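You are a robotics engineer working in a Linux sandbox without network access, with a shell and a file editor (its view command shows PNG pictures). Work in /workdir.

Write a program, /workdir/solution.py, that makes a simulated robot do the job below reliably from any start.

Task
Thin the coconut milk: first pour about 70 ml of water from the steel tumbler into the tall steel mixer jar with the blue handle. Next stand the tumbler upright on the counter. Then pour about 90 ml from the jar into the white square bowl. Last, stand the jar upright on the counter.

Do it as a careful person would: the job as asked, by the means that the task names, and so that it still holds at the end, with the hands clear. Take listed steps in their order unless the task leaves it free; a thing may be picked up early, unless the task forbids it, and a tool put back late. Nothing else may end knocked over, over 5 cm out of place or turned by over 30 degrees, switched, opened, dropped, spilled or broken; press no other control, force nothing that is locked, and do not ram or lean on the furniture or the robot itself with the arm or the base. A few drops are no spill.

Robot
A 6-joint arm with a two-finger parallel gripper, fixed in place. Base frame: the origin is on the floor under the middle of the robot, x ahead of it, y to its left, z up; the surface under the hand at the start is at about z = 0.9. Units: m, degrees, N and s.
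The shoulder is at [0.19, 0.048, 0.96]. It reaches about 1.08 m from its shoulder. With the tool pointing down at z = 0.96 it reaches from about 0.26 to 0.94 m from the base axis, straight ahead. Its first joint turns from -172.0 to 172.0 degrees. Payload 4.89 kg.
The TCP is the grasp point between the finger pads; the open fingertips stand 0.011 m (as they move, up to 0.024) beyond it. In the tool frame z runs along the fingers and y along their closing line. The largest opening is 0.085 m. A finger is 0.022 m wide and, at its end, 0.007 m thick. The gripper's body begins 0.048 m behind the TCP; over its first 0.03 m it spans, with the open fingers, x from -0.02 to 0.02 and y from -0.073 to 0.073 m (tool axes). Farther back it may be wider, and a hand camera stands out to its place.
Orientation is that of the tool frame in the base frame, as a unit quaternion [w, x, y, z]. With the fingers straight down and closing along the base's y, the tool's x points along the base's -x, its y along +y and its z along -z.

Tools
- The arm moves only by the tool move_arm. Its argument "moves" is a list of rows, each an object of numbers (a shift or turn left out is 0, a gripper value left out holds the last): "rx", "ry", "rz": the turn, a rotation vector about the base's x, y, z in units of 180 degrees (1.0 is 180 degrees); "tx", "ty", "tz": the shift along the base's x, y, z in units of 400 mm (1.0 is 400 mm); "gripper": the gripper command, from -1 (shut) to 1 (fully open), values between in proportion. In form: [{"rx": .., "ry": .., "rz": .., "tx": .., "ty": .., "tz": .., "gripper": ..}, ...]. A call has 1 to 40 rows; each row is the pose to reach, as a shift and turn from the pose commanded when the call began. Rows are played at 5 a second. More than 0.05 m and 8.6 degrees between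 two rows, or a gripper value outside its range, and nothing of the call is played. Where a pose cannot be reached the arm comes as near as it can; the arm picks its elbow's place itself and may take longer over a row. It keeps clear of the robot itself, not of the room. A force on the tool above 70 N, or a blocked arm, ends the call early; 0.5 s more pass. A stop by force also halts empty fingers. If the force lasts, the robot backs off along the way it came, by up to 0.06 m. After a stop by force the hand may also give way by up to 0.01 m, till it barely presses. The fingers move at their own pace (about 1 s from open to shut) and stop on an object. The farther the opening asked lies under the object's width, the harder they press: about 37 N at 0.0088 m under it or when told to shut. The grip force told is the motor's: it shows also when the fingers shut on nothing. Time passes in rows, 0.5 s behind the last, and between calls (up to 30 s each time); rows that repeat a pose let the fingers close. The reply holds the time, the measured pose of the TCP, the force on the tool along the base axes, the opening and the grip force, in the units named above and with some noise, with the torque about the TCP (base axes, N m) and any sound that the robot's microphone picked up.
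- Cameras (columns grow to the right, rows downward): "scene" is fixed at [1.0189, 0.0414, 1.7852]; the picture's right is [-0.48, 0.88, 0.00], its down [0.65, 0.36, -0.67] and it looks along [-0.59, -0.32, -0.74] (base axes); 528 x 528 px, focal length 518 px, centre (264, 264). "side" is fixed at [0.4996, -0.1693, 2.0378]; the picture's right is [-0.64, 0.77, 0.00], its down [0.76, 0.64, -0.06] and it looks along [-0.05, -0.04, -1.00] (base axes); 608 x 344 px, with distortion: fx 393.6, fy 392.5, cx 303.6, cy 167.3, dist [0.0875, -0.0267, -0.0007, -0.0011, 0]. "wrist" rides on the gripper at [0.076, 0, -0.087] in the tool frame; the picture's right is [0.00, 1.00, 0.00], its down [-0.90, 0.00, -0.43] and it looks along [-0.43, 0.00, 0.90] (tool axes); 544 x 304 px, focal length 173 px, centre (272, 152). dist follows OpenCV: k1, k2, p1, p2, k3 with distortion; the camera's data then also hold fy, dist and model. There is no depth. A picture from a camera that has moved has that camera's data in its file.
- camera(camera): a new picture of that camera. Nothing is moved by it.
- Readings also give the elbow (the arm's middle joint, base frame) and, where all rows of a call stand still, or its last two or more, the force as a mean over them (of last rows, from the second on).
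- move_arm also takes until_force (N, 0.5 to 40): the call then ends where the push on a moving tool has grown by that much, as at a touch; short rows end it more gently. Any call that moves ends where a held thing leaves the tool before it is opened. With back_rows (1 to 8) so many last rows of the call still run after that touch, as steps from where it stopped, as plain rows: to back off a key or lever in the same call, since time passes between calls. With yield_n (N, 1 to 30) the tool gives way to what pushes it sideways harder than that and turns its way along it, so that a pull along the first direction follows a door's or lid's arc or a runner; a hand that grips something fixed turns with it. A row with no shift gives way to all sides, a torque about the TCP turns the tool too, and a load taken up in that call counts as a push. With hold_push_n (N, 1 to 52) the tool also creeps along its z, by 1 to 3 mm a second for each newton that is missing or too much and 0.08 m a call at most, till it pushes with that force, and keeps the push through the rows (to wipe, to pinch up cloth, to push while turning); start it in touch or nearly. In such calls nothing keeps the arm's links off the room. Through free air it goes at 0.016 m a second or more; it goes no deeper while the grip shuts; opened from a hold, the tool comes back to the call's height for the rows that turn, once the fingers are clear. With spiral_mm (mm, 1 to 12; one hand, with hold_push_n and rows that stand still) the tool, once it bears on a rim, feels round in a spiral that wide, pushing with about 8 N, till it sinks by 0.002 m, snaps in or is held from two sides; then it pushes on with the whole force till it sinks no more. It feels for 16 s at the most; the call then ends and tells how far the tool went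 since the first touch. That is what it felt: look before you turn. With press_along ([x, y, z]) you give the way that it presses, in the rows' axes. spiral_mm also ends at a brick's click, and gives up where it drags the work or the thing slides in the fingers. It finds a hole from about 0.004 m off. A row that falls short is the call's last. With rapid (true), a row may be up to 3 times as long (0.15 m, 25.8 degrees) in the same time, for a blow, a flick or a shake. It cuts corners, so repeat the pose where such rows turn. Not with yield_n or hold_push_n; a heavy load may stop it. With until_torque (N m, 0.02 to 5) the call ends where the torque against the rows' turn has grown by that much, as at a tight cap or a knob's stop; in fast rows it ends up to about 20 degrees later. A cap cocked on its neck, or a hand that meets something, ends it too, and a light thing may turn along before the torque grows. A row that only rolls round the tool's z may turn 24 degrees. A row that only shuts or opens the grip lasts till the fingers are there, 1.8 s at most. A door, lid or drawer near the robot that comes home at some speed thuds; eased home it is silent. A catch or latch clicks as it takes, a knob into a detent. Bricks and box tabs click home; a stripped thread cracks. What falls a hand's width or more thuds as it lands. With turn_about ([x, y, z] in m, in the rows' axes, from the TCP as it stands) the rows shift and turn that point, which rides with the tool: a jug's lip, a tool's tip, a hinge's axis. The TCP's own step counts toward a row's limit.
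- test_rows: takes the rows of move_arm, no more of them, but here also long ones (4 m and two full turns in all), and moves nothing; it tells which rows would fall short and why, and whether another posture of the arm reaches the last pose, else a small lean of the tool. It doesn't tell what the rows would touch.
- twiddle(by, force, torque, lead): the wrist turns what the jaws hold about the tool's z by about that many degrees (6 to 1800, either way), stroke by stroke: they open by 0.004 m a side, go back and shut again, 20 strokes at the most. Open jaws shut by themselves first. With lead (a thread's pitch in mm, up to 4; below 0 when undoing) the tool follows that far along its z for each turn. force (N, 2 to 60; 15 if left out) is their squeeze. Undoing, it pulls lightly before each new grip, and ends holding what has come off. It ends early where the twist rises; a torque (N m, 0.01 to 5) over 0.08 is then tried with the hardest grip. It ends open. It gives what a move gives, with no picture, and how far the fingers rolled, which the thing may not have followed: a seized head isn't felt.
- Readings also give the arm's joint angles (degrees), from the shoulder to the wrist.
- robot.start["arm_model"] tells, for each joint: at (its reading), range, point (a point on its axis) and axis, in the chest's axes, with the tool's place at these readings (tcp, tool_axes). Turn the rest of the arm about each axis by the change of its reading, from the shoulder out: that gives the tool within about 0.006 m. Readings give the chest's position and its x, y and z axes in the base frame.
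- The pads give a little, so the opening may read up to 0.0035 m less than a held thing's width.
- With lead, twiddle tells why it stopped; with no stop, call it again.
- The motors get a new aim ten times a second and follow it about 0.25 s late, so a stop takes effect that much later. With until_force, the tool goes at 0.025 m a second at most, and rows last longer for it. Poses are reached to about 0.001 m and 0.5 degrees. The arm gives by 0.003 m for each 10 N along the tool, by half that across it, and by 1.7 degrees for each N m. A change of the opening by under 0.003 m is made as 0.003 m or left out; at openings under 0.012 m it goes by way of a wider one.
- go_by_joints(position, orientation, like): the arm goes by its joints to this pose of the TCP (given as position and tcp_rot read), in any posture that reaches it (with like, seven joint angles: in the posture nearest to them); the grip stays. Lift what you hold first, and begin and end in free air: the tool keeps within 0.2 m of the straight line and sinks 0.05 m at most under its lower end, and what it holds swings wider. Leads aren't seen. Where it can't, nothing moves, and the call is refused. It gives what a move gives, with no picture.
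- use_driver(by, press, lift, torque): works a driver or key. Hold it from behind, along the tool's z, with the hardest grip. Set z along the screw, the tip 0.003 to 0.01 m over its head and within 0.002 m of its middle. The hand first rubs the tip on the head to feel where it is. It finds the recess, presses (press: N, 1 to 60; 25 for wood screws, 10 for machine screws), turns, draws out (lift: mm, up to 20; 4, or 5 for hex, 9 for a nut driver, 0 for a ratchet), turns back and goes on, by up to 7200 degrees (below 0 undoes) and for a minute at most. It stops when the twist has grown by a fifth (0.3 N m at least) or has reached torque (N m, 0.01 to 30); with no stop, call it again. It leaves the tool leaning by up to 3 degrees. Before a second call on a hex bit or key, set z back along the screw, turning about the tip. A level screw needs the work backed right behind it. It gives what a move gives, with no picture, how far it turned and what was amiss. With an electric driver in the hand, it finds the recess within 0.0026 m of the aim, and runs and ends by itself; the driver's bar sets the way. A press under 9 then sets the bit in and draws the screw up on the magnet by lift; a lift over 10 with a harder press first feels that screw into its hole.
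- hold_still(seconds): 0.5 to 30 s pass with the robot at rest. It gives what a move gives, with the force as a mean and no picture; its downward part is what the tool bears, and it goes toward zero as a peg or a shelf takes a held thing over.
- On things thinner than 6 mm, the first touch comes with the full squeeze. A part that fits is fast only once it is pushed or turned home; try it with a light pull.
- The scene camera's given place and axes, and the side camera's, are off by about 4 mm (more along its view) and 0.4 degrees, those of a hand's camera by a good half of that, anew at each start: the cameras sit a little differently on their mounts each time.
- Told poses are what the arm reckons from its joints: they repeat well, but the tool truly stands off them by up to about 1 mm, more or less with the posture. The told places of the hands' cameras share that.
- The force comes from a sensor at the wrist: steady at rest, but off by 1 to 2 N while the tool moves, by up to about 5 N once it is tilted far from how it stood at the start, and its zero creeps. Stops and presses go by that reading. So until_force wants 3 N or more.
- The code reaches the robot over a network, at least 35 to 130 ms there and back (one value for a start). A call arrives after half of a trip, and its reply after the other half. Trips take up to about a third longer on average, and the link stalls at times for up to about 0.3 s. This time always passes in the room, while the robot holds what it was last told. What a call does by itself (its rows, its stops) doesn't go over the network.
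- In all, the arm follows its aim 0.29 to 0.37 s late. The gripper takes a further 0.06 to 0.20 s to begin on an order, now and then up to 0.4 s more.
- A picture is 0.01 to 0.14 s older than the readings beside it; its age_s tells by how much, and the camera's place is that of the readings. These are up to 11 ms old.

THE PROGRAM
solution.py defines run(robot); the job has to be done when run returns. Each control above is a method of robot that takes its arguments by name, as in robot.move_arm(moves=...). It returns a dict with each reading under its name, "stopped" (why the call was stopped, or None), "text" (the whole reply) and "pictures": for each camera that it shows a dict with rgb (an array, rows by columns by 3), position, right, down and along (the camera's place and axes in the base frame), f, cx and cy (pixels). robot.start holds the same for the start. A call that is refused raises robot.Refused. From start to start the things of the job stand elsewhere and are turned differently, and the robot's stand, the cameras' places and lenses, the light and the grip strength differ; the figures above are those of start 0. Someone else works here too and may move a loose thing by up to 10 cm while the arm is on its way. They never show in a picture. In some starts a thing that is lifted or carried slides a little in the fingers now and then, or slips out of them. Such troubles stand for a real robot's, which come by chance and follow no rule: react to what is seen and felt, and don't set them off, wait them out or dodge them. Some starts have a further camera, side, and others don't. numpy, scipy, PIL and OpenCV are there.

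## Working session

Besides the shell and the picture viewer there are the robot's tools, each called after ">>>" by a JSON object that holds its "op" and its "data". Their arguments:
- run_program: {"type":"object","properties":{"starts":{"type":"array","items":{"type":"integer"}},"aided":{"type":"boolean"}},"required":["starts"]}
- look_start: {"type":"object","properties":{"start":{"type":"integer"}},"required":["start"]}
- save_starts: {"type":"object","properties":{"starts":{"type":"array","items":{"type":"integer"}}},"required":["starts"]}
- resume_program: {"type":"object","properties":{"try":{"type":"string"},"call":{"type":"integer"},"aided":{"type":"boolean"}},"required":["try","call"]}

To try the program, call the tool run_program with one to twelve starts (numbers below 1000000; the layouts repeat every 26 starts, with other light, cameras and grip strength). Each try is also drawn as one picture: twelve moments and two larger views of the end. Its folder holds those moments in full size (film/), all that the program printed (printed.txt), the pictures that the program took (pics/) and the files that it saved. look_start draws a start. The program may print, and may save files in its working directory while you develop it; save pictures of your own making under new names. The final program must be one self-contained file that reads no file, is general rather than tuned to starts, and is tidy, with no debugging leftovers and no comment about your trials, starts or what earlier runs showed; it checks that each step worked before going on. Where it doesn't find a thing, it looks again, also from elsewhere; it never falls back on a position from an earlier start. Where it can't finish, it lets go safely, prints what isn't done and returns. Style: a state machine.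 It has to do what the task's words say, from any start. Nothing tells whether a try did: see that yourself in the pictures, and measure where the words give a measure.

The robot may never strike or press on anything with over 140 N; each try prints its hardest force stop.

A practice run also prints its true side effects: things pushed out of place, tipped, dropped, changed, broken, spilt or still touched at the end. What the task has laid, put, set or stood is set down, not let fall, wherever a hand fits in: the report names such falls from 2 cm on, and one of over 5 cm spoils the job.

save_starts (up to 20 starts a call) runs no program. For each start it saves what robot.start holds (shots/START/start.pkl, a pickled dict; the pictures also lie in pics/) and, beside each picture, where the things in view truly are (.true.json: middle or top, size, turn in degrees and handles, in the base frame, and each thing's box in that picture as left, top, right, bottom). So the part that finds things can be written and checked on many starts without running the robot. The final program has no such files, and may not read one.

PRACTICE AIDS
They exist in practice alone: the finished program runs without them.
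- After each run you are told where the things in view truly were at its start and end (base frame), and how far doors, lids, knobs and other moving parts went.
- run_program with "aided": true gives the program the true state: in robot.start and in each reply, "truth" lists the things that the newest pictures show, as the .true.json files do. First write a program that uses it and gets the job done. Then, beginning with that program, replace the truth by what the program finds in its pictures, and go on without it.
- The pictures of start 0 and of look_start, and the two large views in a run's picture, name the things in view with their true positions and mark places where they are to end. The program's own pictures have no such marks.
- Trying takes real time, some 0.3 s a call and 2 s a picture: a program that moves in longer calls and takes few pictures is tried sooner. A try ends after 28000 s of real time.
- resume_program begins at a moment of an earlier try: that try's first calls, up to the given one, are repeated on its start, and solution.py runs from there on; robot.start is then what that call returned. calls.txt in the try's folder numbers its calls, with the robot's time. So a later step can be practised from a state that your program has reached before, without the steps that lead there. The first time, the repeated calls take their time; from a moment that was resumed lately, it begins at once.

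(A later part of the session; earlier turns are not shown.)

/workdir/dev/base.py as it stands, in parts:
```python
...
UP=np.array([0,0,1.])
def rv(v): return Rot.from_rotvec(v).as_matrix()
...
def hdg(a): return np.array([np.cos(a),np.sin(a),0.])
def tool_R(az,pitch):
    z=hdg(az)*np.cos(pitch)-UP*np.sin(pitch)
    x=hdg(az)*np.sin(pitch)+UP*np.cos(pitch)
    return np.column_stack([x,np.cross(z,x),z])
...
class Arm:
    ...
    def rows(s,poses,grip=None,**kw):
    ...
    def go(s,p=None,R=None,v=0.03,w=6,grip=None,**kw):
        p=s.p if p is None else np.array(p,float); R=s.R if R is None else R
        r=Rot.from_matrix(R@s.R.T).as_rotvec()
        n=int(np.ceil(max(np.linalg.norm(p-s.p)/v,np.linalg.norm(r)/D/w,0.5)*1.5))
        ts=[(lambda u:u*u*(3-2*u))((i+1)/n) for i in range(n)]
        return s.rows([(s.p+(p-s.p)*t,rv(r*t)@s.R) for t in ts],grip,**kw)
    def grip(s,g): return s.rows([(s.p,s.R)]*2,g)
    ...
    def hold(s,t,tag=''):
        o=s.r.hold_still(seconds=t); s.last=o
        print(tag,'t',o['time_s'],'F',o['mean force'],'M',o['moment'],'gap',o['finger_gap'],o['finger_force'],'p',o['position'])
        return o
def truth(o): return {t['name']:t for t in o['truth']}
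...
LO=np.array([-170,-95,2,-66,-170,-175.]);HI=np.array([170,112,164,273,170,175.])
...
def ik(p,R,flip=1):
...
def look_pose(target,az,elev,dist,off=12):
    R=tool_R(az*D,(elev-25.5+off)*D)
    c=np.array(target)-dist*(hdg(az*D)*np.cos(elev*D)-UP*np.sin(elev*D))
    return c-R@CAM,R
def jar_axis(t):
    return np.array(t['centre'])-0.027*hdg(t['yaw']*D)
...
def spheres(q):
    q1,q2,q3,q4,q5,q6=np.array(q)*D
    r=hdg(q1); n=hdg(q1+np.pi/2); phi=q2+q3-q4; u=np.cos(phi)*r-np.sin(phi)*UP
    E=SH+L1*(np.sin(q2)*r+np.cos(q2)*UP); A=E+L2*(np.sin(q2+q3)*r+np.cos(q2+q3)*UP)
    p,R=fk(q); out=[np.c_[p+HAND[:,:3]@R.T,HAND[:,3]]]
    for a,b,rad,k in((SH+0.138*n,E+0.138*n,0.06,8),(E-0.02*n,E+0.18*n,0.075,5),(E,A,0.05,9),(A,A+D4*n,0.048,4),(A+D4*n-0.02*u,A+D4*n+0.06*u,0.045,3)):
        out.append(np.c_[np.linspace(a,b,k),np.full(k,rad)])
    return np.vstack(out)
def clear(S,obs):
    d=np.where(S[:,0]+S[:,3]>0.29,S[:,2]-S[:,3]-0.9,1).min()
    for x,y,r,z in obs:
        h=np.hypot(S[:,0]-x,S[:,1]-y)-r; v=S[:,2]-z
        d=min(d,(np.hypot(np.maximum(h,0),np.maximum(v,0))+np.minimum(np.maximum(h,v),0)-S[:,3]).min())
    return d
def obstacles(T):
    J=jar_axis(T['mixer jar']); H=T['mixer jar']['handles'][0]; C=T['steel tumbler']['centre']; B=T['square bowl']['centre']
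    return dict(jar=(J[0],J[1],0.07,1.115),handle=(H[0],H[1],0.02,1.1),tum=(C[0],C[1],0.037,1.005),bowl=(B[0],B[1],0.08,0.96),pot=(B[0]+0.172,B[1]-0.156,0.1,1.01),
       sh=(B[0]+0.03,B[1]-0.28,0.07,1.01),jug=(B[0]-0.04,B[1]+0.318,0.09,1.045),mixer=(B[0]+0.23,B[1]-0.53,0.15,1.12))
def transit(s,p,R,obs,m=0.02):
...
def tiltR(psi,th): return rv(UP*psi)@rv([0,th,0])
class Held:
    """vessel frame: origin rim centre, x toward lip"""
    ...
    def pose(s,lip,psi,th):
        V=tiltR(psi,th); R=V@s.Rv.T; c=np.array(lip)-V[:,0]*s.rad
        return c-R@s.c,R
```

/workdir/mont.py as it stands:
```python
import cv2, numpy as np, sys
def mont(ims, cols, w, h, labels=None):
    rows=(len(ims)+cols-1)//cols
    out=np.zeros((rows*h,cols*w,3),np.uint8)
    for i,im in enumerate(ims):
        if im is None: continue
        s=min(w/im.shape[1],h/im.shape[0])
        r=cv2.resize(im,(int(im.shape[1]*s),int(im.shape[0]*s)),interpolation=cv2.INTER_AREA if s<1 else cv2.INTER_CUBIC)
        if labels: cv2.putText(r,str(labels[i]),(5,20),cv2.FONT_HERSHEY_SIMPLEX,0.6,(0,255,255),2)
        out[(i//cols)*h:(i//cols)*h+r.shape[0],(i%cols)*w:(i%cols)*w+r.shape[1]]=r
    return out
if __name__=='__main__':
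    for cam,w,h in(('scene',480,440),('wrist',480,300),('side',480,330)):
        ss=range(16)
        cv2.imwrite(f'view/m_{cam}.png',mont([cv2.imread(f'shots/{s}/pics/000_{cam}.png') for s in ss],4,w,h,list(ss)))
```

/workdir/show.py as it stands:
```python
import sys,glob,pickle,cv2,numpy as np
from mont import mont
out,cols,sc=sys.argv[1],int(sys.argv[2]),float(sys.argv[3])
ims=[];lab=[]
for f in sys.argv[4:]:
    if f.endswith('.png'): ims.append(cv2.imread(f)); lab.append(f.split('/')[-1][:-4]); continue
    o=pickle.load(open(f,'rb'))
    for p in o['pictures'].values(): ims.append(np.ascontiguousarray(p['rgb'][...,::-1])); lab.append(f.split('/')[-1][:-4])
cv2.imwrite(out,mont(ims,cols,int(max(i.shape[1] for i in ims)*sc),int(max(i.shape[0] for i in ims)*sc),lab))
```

>>> {"op": "run_program", "data": {"starts": [11], "aided": true}}

```text
start 11: the program ran to its end; ended at 127 s after 97 calls; force stops 0; side effects: none; picture: runs/009_start11/film.png
truly, at the start (base frame, m): steel tumbler middle [0.577, -0.578, 0.953], turned 34.0 degrees; mixer jar middle [0.466, -0.255, 1.008], turned -89.0 degrees; black granite counter top [0.8, -0.3, 0.9], turned -90.0 degrees; square bowl middle [0.741, -0.083, 0.932], turned -79.0 degrees
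truly, at the end (base frame, m): steel tumbler middle [0.581, -0.578, 0.953], turned 27.0 degrees; mixer jar middle [0.466, -0.255, 1.008], turned -89.0 degrees; black granite counter top [0.8, -0.3, 0.9], turned -90.0 degrees; square bowl middle [0.741, -0.083, 0.932], turned -79.0 degrees; chilli paste bowl middle [0.635, -0.103, 0.918], turned -90.0 degrees; square plate middle [0.695, -0.044, 0.908], turned -85.0 degrees
truly, parts that move: mixer speed dial turns from 0 (shut) to 105 (open) degrees: -0 at the start, -0 to -0 on the way, -0 at the end; mixer reset button slides from 0 (shut) to 3 (open) mm: -0 at the start, -0 to -0 on the way, -0 at the end
 [-0.01, -0.1, 0.05] gap 0.0721 22.6 p [0.4331, -0.2675, 1.1818]
th68 t 77.6 F [-0.59, -0.19, -0.09] M [-0.05, -0.09, 0.05] gap 0.0721 22.9 p [0.4331, -0.2675, 1.1818]
th68 t 78.7 F [-0.63, -0.19, -0.08] M [-0.05, -0.1, 0.06] gap 0.0721 22.1 p [0.4331, -0.2675, 1.1818]
th68 t 79.8 F [-0.66, -0.18, -0.05] M [-0.04, -0.1, 0.06] gap 0.0721 22.8 p [0.4331, -0.2676, 1.1818]
th68 t 80.9 F [-0.68, -0.2, -0.04] M [-0.02, -0.1, 0.06] gap 0.0721 22.7 p [0.4331, -0.2676, 1.1818]
72 82.2 [-0.3, 0.6, -2.1] [0.115, 0.872, 0.406, -0.248] None
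{'name': 'steel tumbler', 'centre': [0.42, -0.286, 1.155], 'size': [0.074, 0.074, 0.105], 'yaw': 87.0, 'tilt': 53, 'foot_top_z': [1.085, 1.225]}
th72 t 83.6 F [-0.16, 0.43, -2.24] M [0.03, -0.08, 0.06] gap 0.0721 22.6 p [0.4347, -0.2658, 1.1822]
th72 t 84.7 F [-0.16, 0.44, -2.25] M [0.02, -0.08, 0.06] gap 0.0721 22.6 p [0.4347, -0.2657, 1.1822]
th72 t 85.8 F [-0.2, 0.44, -2.29] M [0.0, -0.1, 0.09] gap 0.0721 22.5 p [0.4347, -0.2658, 1.1823]
th72 t 86.9 F [-0.18, 0.43, -2.34] M [0.02, -0.1, 0.07] gap 0.0721 22.5 p [0.4347, -0.2657, 1.1822]
th72 t 88.0 F [-0.18, 0.41, -2.32] M [-0.01, -0.05, 0.07] gap 0.0721 22.7 p [0.4347, -0.2658, 1.1822]
th72 t 89.2 F [-0.17, 0.42, -2.3] M [0.01, -0.05, 0.05] gap 0.0721 22.7 p [0.4347, -0.2658, 1.1823]
76 90.7 [-0.5, 0.6, -2.6] [0.131, 0.862, 0.401, -0.28] None
{'name': 'steel tumbler', 'centre': [0.42, -0.286, 1.159], 'size': [0.074, 0.074, 0.105], 'yaw': 90.0, 'tilt': 57, 'foot_top_z': [1.09, 1.228]}
th76 t 91.9 F [-0.35, 0.55, -2.41] M [-0.02, -0.12, 0.09] gap 0.0721 22.8 p [0.4364, -0.264, 1.1838]
th76 t 93.0 F [-0.35, 0.57, -2.41] M [-0.01, -0.13, 0.08] gap 0.0721 22.3 p [0.4364, -0.264, 1.1838]
th76 t 94.1 F [-0.31, 0.6, -2.38] M [-0.02, -0.1, 0.07] gap 0.0721 22.6 p [0.4364, -0.264, 1.1838]
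th76 t 95.2 F [-0.31, 0.6, -2.36] M [-0.03, -0.12, 0.08] gap 0.0721 22.7 p [0.4364, -0.264, 1.1838]
th76 t 96.3 F [-0.34, 0.63, -2.35] M [-0.04, -0.13, 0.09] gap 0.0721 22.1 p [0.4364, -0.264, 1.1838]
th76 t 97.4 F [-0.36, 0.6, -2.34] M [-0.01, -0.09, 0.06] gap 0.0721 22.0 p [0.4364, -0.264, 1.1838]
time_s: 97.4
position: [0.4364, -0.264, 1.1838]
tcp_rot: [0.131, 0.862, 0.401, -0.28]
contact_force: [-0.2, 0.4, -2.5]
mean force: [-0.36, 0.6, -2.34]
moment: [-0.01, -0.09, 0.06]
finger_gap: 0.0721
finger_force: 22.0
joint angles: [-34.1, -2.4, 0.0, 92.0, 85.3, 125.7, 97.4]
elbow: [0.0491, 0.0159, 1.3849]
chest position: [-0.0001, -0.0001, 0.96]
chest axes: [[1.0, 0.0, 0.0], [0.0, 1.0, 0.0], [0.0, 0.0, 1.0]]
```

```bash
cd /workdir; d=$(ls -d runs/* | tail -1); cat $d/printed.txt;  python3 show.py view/b.png 4 0.9 $(ls $d/*.pkl | grep -v _s[67])
```

```text
open t 14.9 F [0.87, -0.11, -0.19] M [0.09, 0.1, -0.03] gap 0.0852 0.2 p [0.5758, -0.5783, 0.9879]
shut t 18.4 F [0.65, -0.24, -0.14] M [0.06, 0.11, -0.04] gap 0.0724 23.6 p [0.5756, -0.5783, 0.988]
up t 24.2 F [0.92, -0.33, -3.36] M [0.1, 0.09, -0.02] gap 0.0724 24.1 p [0.5755, -0.5783, 1.2372]
{'name': 'steel tumbler', 'centre': [0.577, -0.578, 1.202], 'size': [0.074, 0.074, 0.105], 'yaw': 34.0, 'tilt': 0, 'foot_top_z': [1.149, 1.254]}
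20 33.5 [0.1, -0.7, -1.9] [-0.075, 0.893, 0.415, 0.158] None
{'name': 'steel tumbler', 'centre': [0.418, -0.284, 1.183], 'size': [0.074, 0.074, 0.105], 'yaw': 75.0, 'tilt': 20, 'foot_top_z': [1.117, 1.249]}
th20 t 34.7 F [0.27, -0.44, -1.9] M [0.1, 0.03, 0.01] gap 0.0724 23.4 p [0.4252, -0.2761, 1.2162]
40 37.7 [0.1, -0.3, -1.6] [-0.002, 0.907, 0.421, 0.001] None
{'name': 'steel tumbler', 'centre': [0.416, -0.288, 1.164], 'size': [0.074, 0.074, 0.105], 'yaw': 78.0, 'tilt': 33, 'foot_top_z': [1.094, 1.235]}
th40 t 38.9 F [-0.06, -0.42, -1.7] M [0.04, -0.04, 0.01] gap 0.0724 23.7 p [0.4266, -0.2749, 1.1953]
50 40.7 [0.3, 0.1, -1.4] [0.035, 0.903, 0.421, -0.079] None
{'name': 'steel tumbler', 'centre': [0.417, -0.289, 1.158], 'size': [0.074, 0.074, 0.105], 'yaw': 80.0, 'tilt': 40, 'foot_top_z': [1.087, 1.23]}
th50 t 42.0 F [0.16, -0.17, -1.27] M [0.0, 0.01, 0.02] gap 0.0724 23.0 p [0.4282, -0.273, 1.1888]
th50 t 43.0 F [0.14, -0.25, -1.28] M [0.0, 0.02, 0.01] gap 0.0724 23.3 p [0.4282, -0.273, 1.1888]
th50 t 44.2 F [0.13, -0.21, -1.22] M [-0.02, 0.01, 0.01] gap 0.0724 23.0 p [0.4282, -0.273, 1.1888]
th50 t 45.2 F [0.07, -0.23, -1.24] M [-0.03, 0.03, 0.0] gap 0.0724 23.1 p [0.4282, -0.273, 1.1888]
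th50 t 46.4 F [0.09, -0.2, -1.25] M [-0.02, 0.01, 0.02] gap 0.0724 23.0 p [0.4282, -0.273, 1.1888]
th50 t 47.6 F [0.03, -0.24, -1.25] M [0.0, 0.04, 0.01] gap 0.0724 22.7 p [0.4282, -0.273, 1.1888]
55 49.1 [-0.1, 0.0, -2.1] [0.053, 0.899, 0.419, -0.117] None
{'name': 'steel tumbler', 'centre': [0.417, -0.288, 1.157], 'size': [0.074, 0.074, 0.105], 'yaw': 81.0, 'tilt': 42, 'foot_top_z': [1.086, 1.229]}
th55 t 50.4 F [-0.09, -0.08, -2.27] M [0.03, -0.02, 0.03] gap 0.0721 23.1 p [0.4294, -0.272, 1.1873]
th55 t 51.5 F [-0.09, -0.07, -2.29] M [0.02, -0.03, 0.03] gap 0.0721 22.6 p [0.4294, -0.272, 1.1873]
th55 t 52.6 F [-0.09, -0.07, -2.23] M [-0.03, -0.05, 0.04] gap 0.0721 23.3 p [0.4294, -0.272, 1.1874]
th55 t 53.7 F [-0.18, -0.1, -2.23] M [0.02, -0.04, 0.02] gap 0.0721 23.4 p [0.4294, -0.272, 1.1874]
th55 t 54.8 F [-0.2, -0.13, -2.17] M [0.04, -0.05, 0.03] gap 0.0721 23.1 p [0.4294, -0.272, 1.1874]
th55 t 55.9 F [-0.24, -0.18, -2.17] M [0.02, -0.05, 0.03] gap 0.0721 22.9 p [0.4294, -0.272, 1.1874]
60 57.4 [-0.4, 0.0, -2.0] [0.071, 0.893, 0.416, -0.156] None
{'name': 'steel tumbler', 'centre': [0.418, -0.288, 1.156], 'size': [0.074, 0.074, 0.105], 'yaw': 83.0, 'tilt': 45, 'foot_top_z': [1.085, 1.228]}
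th60 t 58.6 F [-0.6, 0.02, -1.99] M [0.01, -0.1, 0.04] gap 0.0721 22.8 p [0.4309, -0.2699, 1.1852]
th60 t 59.8 F [-0.59, -0.03, -1.93] M [0.0, -0.1, 0.03] gap 0.0721 23.3 p [0.4309, -0.2699, 1.1852]
th60 t 60.9 F [-0.63, -0.08, -1.93] M [0.03, -0.15, 0.04] gap 0.0721 22.3 p [0.4309, -0.2699, 1.1852]
th60 t 62.0 F [-0.66, -0.13, -1.88] M [0.02, -0.1, 0.03] gap 0.0721 23.4 p [0.4309, -0.2699, 1.1853]
th60 t 63.1 F [-0.66, -0.16, -1.85] M [0.02, -0.09, 0.02] gap 0.0721 23.2 p [0.4309, -0.2699, 1.1853]
th60 t 64.2 F [-0.66, -0.16, -1.82] M [0.01, -0.06, 0.03] gap 0.0721 22.9 p [0.4309, -0.2699, 1.1853]
64 65.7 [-0.6, 0.1, -1.5] [0.087, 0.887, 0.412, -0.19] None
{'name': 'steel tumbler', 'centre': [0.419, -0.287, 1.155], 'size': [0.074, 0.074, 0.105], 'yaw': 84.0, 'tilt': 48, 'foot_top_z': [1.084, 1.226]}
th64 t 67.0 F [-0.74, -0.47, -1.38] M [-0.05, -0.04, 0.03] gap 0.0721 23.4 p [0.4324, -0.2684, 1.1838]
th64 t 68.2 F [-0.75, -0.53, -1.34] M [-0.06, -0.07, 0.03] gap 0.0721 23.0 p [0.4324, -0.2683, 1.1838]
th64 t 69.3 F [-0.78, -0.53, -1.31] M [-0.08, -0.08, 0.05] gap 0.0721 22.5 p [0.4324, -0.2683, 1.1839]
th64 t 70.4 F [-0.81, -0.53, -1.34] M [-0.09, -0.09, 0.06] gap 0.0721 22.9 p [0.4324, -0.2683, 1.1839]
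th64 t 71.5 F [-0.84, -0.48, -1.27] M [-0.07, -0.03, 0.02] gap 0.0721 22.7 p [0.4324, -0.2683, 1.1839]
th64 t 72.6 F [-0.84, -0.45, -1.25] M [-0.06, -0.11, 0.05] gap 0.0721 22.7 p [0.4324, -0.2683, 1.1839]
68 74.1 [-0.4, 0.4, -0.4] [0.102, 0.88, 0.409, -0.219] None
{'name': 'steel tumbler', 'centre': [0.419, -0.287, 1.154], 'size': [0.074, 0.074, 0.105], 'yaw': 86.0, 'tilt': 51, 'foot_top_z': [1.084, 1.225]}
th68 t 75.3 F [-0.58, -0.04, -0.07] M [-0.06, -0.12, 0.06] gap 0.0721 22.7 p [0.4332, -0.2675, 1.1818]
th68 t 76.4 F [-0.54, -0.15, -0.07] M [-0.01, -0.1, 0.05] gap 0.0721 22.6 p [0.4331, -0.2675, 1.1818]
th68 t 77.6 F [-0.59, -0.19, -0.09] M [-0.05, -0.09, 0.05] gap 0.0721 22.9 p [0.4331, -0.2675, 1.1818]
th68 t 78.7 F [-0.63, -0.19, -0.08] M [-0.05, -0.1, 0.06] gap 0.0721 22.1 p [0.4331, -0.2675, 1.1818]
th68 t 79.8 F [-0.66, -0.18, -0.05] M [-0.04, -0.1, 0.06] gap 0.0721 22.8 p [0.4331, -0.2676, 1.1818]
th68 t 80.9 F [-0.68, -0.2, -0.04] M [-0.02, -0.1, 0.06] gap 0.0721 22.7 p [0.4331, -0.2676, 1.1818]
72 82.2 [-0.3, 0.6, -2.1] [0.115, 0.872, 0.406, -0.248] None
{'name': 'steel tumbler', 'centre': [0.42, -0.286, 1.155], 'size': [0.074, 0.074, 0.105], 'yaw': 87.0, 'tilt': 53, 'foot_top_z': [1.085, 1.225]}
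th72 t 83.6 F [-0.16, 0.43, -2.24] M [0.03, -0.08, 0.06] gap 0.0721 22.6 p [0.4347, -0.2658, 1.1822]
th72 t 84.7 F [-0.16, 0.44, -2.25] M [0.02, -0.08, 0.06] gap 0.0721 22.6 p [0.4347, -0.2657, 1.1822]
th72 t 85.8 F [-0.2, 0.44, -2.29] M [0.0, -0.1, 0.09] gap 0.0721 22.5 p [0.4347, -0.2658, 1.1823]
th72 t 86.9 F [-0.18, 0.43, -2.34] M [0.02, -0.1, 0.07] gap 0.0721 22.5 p [0.4347, -0.2657, 1.1822]
th72 t 88.0 F [-0.18, 0.41, -2.32] M [-0.01, -0.05, 0.07] gap 0.0721 22.7 p [0.4347, -0.2658, 1.1822]
th72 t 89.2 F [-0.17, 0.42, -2.3] M [0.01, -0.05, 0.05] gap 0.0721 22.7 p [0.4347, -0.2658, 1.1823]
76 90.7 [-0.5, 0.6, -2.6] [0.131, 0.862, 0.401, -0.28] None
{'name': 'steel tumbler', 'centre': [0.42, -0.286, 1.159], 'size': [0.074, 0.074, 0.105], 'yaw': 90.0, 'tilt': 57, 'foot_top_z': [1.09, 1.228]}
th76 t 91.9 F [-0.35, 0.55, -2.41] M [-0.02, -0.12, 0.09] gap 0.0721 22.8 p [0.4364, -0.264, 1.1838]
th76 t 93.0 F [-0.35, 0.57, -2.41] M [-0.01, -0.13, 0.08] gap 0.0721 22.3 p [0.4364, -0.264, 1.1838]
th76 t 94.1 F [-0.31, 0.6, -2.38] M [-0.02, -0.1, 0.07] gap 0.0721 22.6 p [0.4364, -0.264, 1.1838]
th76 t 95.2 F [-0.31, 0.6, -2.36] M [-0.03, -0.12, 0.08] gap 0.0721 22.7 p [0.4364, -0.264, 1.1838]
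th76 t 96.3 F [-0.34, 0.63, -2.35] M [-0.04, -0.13, 0.09] gap 0.0721 22.1 p [0.4364, -0.264, 1.1838]
th76 t 97.4 F [-0.36, 0.6, -2.34] M [-0.01, -0.09, 0.06] gap 0.0721 22.0 p [0.4364, -0.264, 1.1838]
time_s: 97.4
position: [0.4364, -0.264, 1.1838]
tcp_rot: [0.131, 0.862, 0.401, -0.28]
contact_force: [-0.2, 0.4, -2.5]
mean force: [-0.36, 0.6, -2.34]
moment: [-0.01, -0.09, 0.06]
finger_gap: 0.0721
finger_force: 22.0
joint angles: [-34.1, -2.4, 0.0, 92.0, 85.3, 125.7, 97.4]
elbow: [0.0491, 0.0159, 1.3849]
chest position: [-0.0001, -0.0001, 0.96]
chest axes: [[1.0, 0.0, 0.0], [0.0, 1.0, 0.0], [0.0, 0.0, 1.0]]
```

View /workdir/view/b.png

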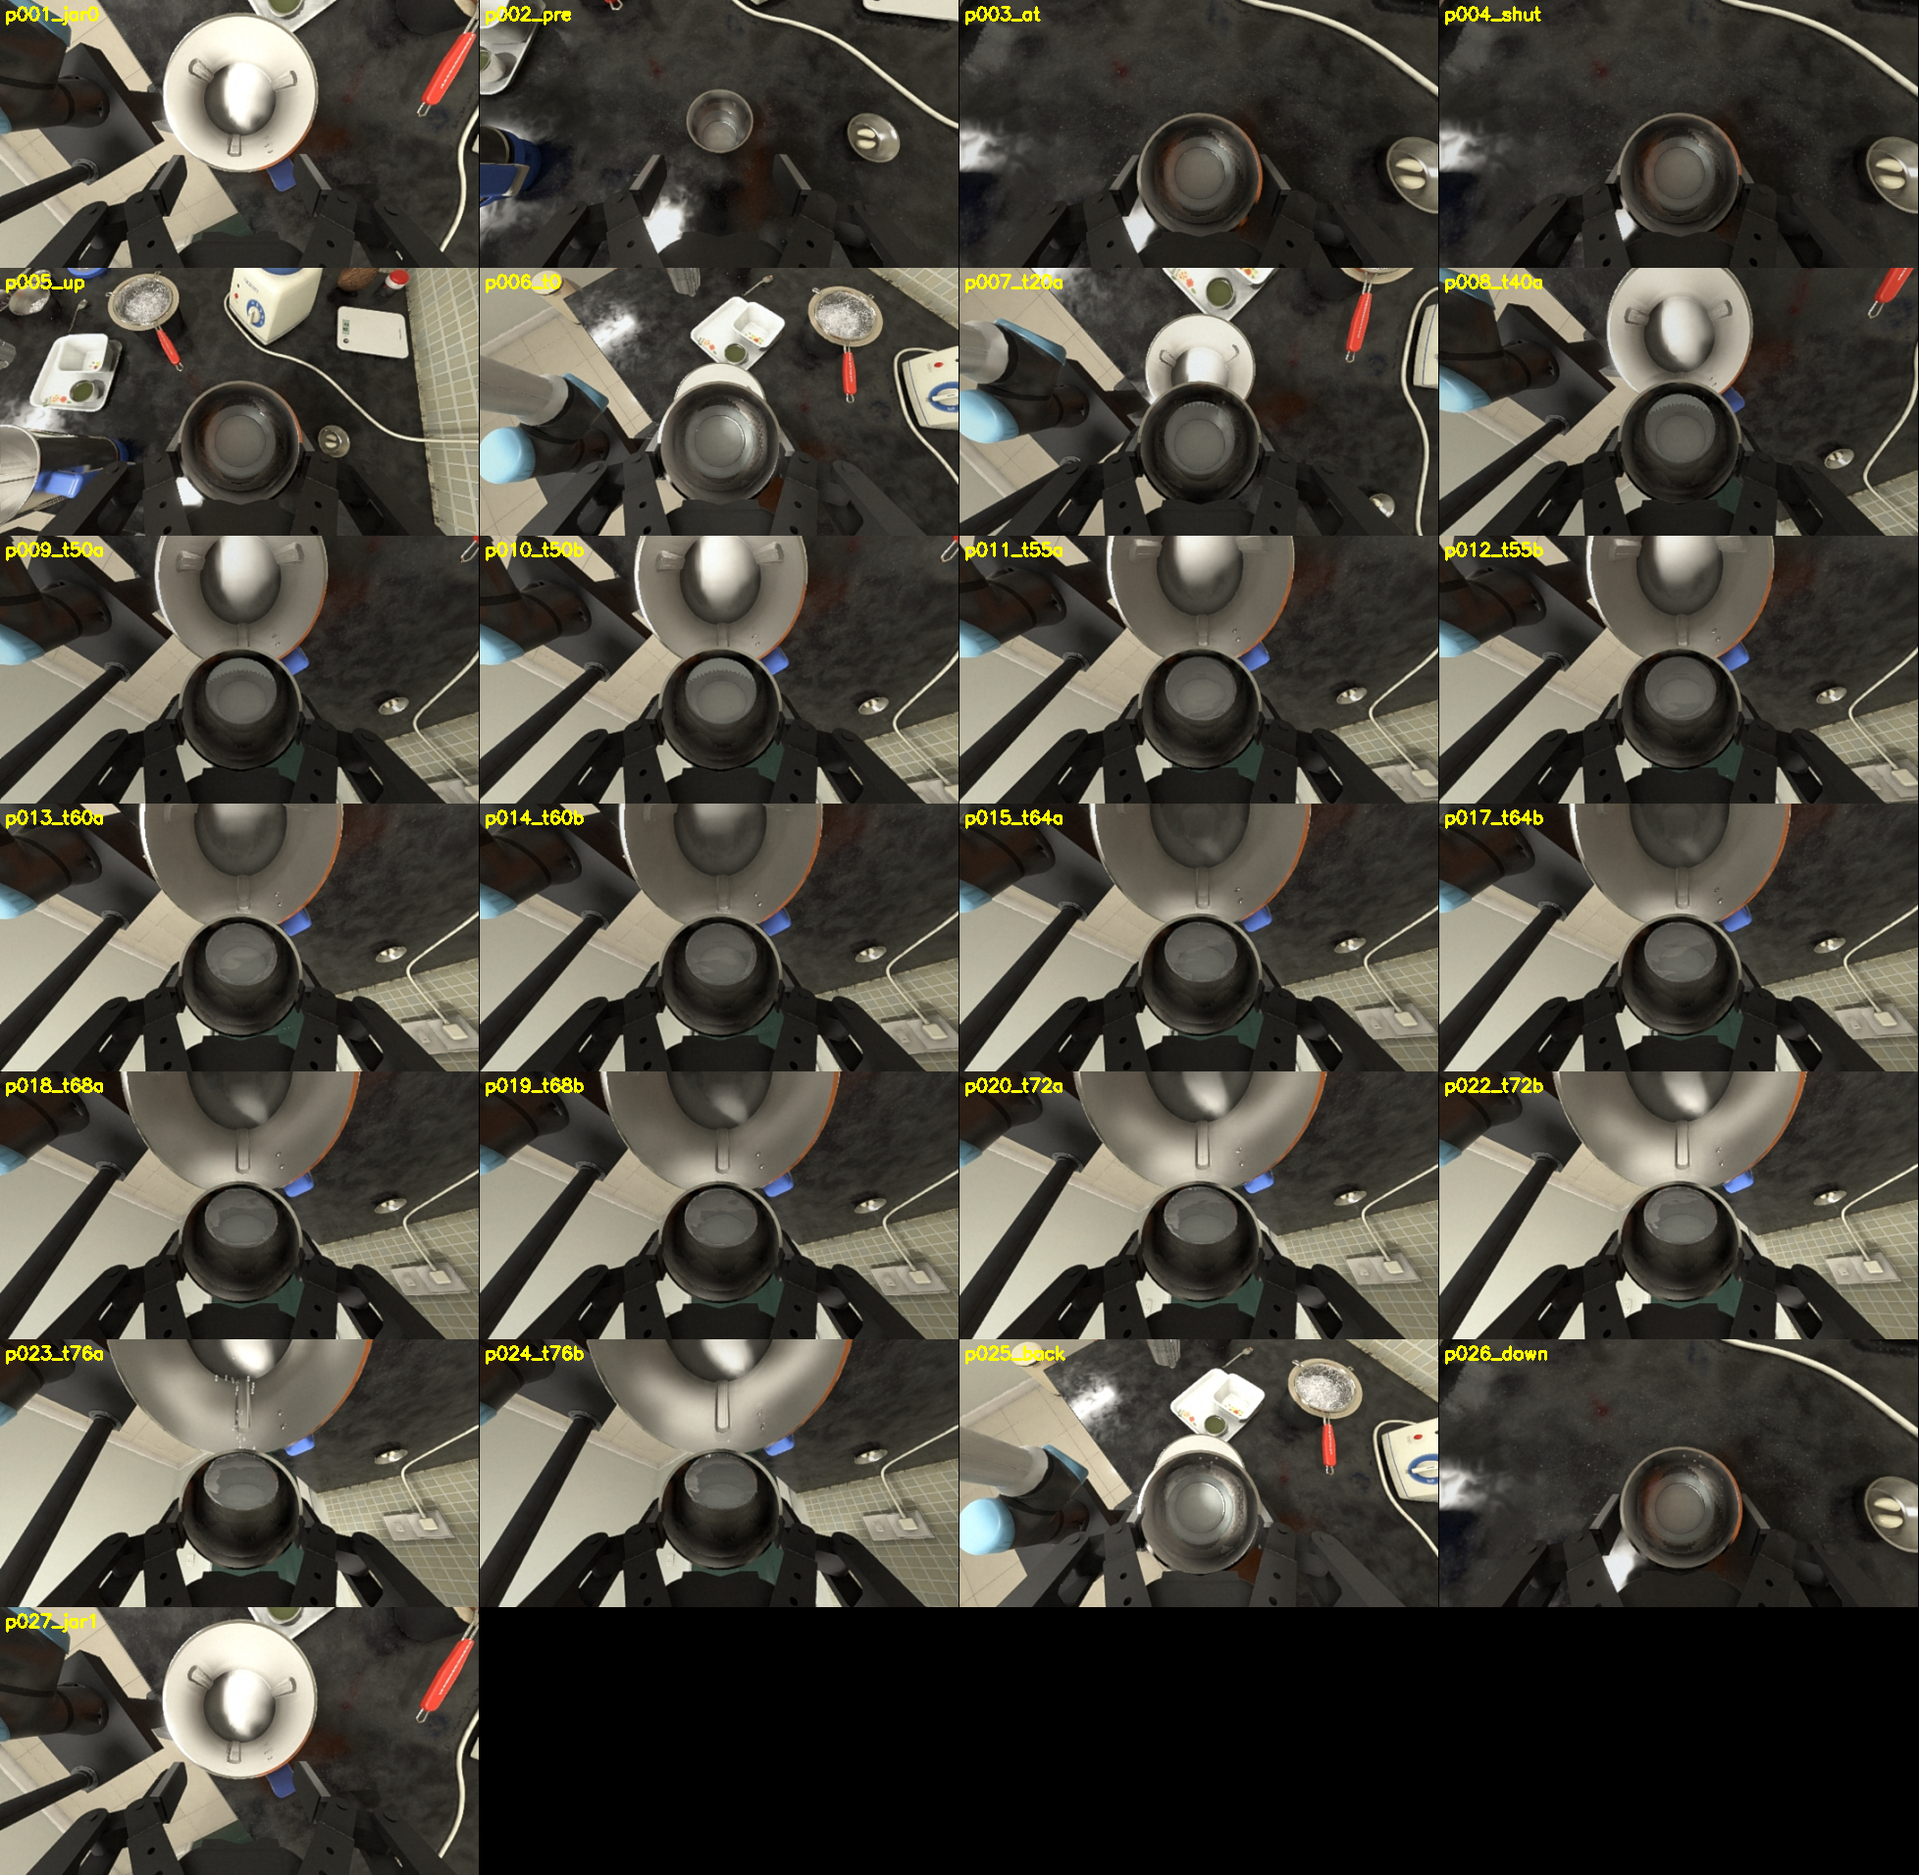

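```bash
cd /workdir; cat >> dev/base.py <<'E'
def margin(poses,obs):
    m=1; qp=None
    for p,R in poses:
        q=ik(p,R)
        if q is None: return -1
        if qp is not None and np.abs(q-qp).max()>100: return -1
        qp=q
        m=min(m,clear(spheres(q)[:-0 or None],obs)/0.04,(q-LO).min()/30,(HI-q).min()/30,(abs(np.sin(q[4]*D))-0.2)/0.3)
    return m
def carry(pa,Ra,pb,Rb,way=0,n=12):
    d=Rot.from_matrix(Rb@Ra.T).as_rotvec()[2]
    if way: d-=np.sign(d)*2*np.pi
    return [(pa+(pb-pa)*t,rv(UP*d*t)@Ra) for t in [(lambda u:u*u*(3-2*u))((i+1)/n) for i in range(n)]]
E
cat > dev/e7.py <<'E'
def run(robot):
    a=Arm(robot); T=truth(robot.start); O=obstacles(T); obs=list(O.values())
    J=jar_axis(T['mixer jar']); J[2]=1.115; C=np.array(T['steel tumbler']['centre']); C[2]=1.005; B=np.array(T['square bowl']['centre']); B[2]=0.96
    def pic(cam,name,what):
        t=truth(a.pic(cam,name)).get(what)
        if t: print('    ',name,t['centre'],t['yaw'],'tilt',t['tilt'],t['foot_top_z'])
    a.transit(*look_pose(J,60,90,0.15),obs); a.pic('wrist','jar0')
    def g(az): R=tool_R(az,28*D); return C-0.05*UP-0.007*R[:,2],R
    az=max(np.arange(-180,180,10)*D,key=lambda az:(lambda p,R:margin([(p-0.09*R[:,2],R),(p,R),(p+0.25*UP,R)],[v for k,v in O.items() if k!='tum'])-(0 if ik(p,R) is not None and ik(p,R)[5]>0 else 1))(*g(az)))
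    p,R=g(az); print('az',az/D,ik(p,R))
    if not a.transit(p-0.09*R[:,2]+0.04*UP,R,obs,0.005): return
    a.go(p-0.09*R[:,2]); pic('wrist','pre','steel tumbler')
    a.go(p,v=0.015); a.hold(0.5,'open'); a.grip(-1); a.hold(0.5,'shut'); a.pic('wrist','shut')
    h=Held(p,R,C,tiltR(az,0),0.037)
    a.go(p+0.25*UP,v=0.02); a.hold(0.5,'up')
    def at(th,psi_=None):
        ps=psi if psi_ is None else psi_
        return h.pose(J-0.025*hdg(ps)+UP*np.interp(th,[0,45,70],[0.14,0.065,0.04]),ps,th*D)
    psi=max(az+np.arange(0,100,10)*D,key=lambda ps:margin(carry(a.p,a.R,*at(0,ps))+[at(t,ps) for t in range(0,90,10)],obs)); print('psi',psi/D)
    a.go(*at(0),v=0.02,w=4); a.pic('wrist','t0')
    for th in (20,35,45,52,58,64,70):
        o=a.go(*at(th),w=4.5); print(th,o['time_s'],o['contact_force'],o['tcp_rot'],o['joint angles'],[k for k in o if 'sound' in k or 'hear' in k])
        pic('wrist',f't{th}a','steel tumbler')
        if th==64: a.pic('scene',f's{th}')
        if th>55:
            for i in range(8): o=a.hold(0.5,f'th{th}')
            a.pic('wrist',f't{th}b')
    for th in(62,45,20,0): a.go(*at(th),w=3); pic('wrist',f'back{th}','steel tumbler')
    a.go(p+0.25*UP,R,v=0.02,w=4); a.go(p+0.01*UP,v=0.02); o=a.go(p-0.01*UP,v=0.003,until_force=4); print(o['text'],p); a.grip(1); a.pic('wrist','down'); a.go(p-0.09*R[:,2]); a.go(a.p+0.12*UP)
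    a.transit(*look_pose(J,60,90,0.15),obs); a.pic('wrist','jar1')
    y=T['mixer jar']['yaw']*D
    def gj(b,sg):
        R=rv(hdg(b+np.pi/2)*4.5*D)@tool_R(b+sg*np.pi/2,90*D); return J+0.065*hdg(b)-0.02*UP,R
    def atj(th,ps): return h.pose(B-np.interp(th,[0,50],[0.06,0.025])*hdg(ps)+UP*(0.215*np.cos(min(th,58)*D)-0.013*np.sin(min(th,58)*D)+np.interp(th,[0,50],[0.0,-0.025])),ps,th*D)
    best=None; ob2=[v for k,v in O.items() if k not in('jar','handle')]
    for db in(-45,45):
        for sg in(-1,1):
            b=y+db*D; p,R=gj(b,sg); h=Held(p,R,J,tiltR(b+np.pi,0),0.07)
            for ps in np.arange(20,75,10)*D:
                for way in(0,1):
                    m=margin([(p,R)]+carry(p+0.06*UP,R,*atj(0,ps),way)+[atj(t,ps) for t in range(0,80,10)],ob2)-0.1*way
                    if best is None or m>best[0]: best=(m,b,sg,ps,way)
    print(best); m,b,sg,ps,way=best
    if m<0: return
    p,R=gj(b,sg); h=Held(p,R,J,tiltR(b+np.pi,0),0.07)
    if not a.transit(p-0.07*R[:,2],R,obs,0.005): return
    a.pic('wrist','jpre'); a.grip(0); a.go(p,v=0.015); a.hold(0.5,'open'); a.grip(-1); a.hold(0.5,'shut'); pic('wrist','jshut','mixer jar')
    a.go(p+0.06*UP,v=0.008); a.hold(0.5,'up'); pic('wrist','jup','mixer jar')
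    path=carry(a.p,a.R,*atj(0,ps),way,70); a.rows(path)
    tot=0
    for th in (20,35,45,50,53,56,58,60,62,64,66,68):
        n=max(1,int((th-prev)/2)) if th>20 else 10
        o=a.rows([atj(t,ps) for t in np.linspace(prev if th>20 else 0,th,n+1)[1:]]); prev=th
        print(th,o['time_s'],o['contact_force'],o['tcp_rot'],o['joint angles'],[k for k in o if 'sound' in k or 'hear' in k])
        pic('wrist',f'j{th}a','mixer jar')
        if th>=50:
            f=[a.hold(0.5,f'th{th}')['mean force'][2] for i in range(4)]
            if f[-1]-f[0]>0.1:
                a.pic('scene',f's{th}'); f+=[a.hold(0.5,f'th{th}')['mean force'][2] for i in range(12)]; a.pic('wrist',f'j{th}b'); tot+=1
                if tot>=2: break
    for th in(prev-5,45,20,0):
        a.rows([atj(t,ps) for t in np.linspace(prev,th,max(1,int((prev-th)/2))+1)[1:]]); prev=th; pic('wrist',f'jback{th}','mixer jar')
    a.rows(path[::-1]+[(p+0.06*UP,R)]); a.go(p+0.01*UP,v=0.01); o=a.go(p-0.01*UP,v=0.003,until_force=10); print(o['text'],p); a.grip(0); a.go(p-0.07*R[:,2]); a.grip(1)
    a.transit(*look_pose(J,60,90,0.15),obs); a.pic('wrist','jar2')
    if a.transit(*look_pose(B,60,90,0.17),obs): a.pic('wrist','bowl')
E
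cat dev/base.py dev/e7.py > solution.py
```

```text
(no output)
```

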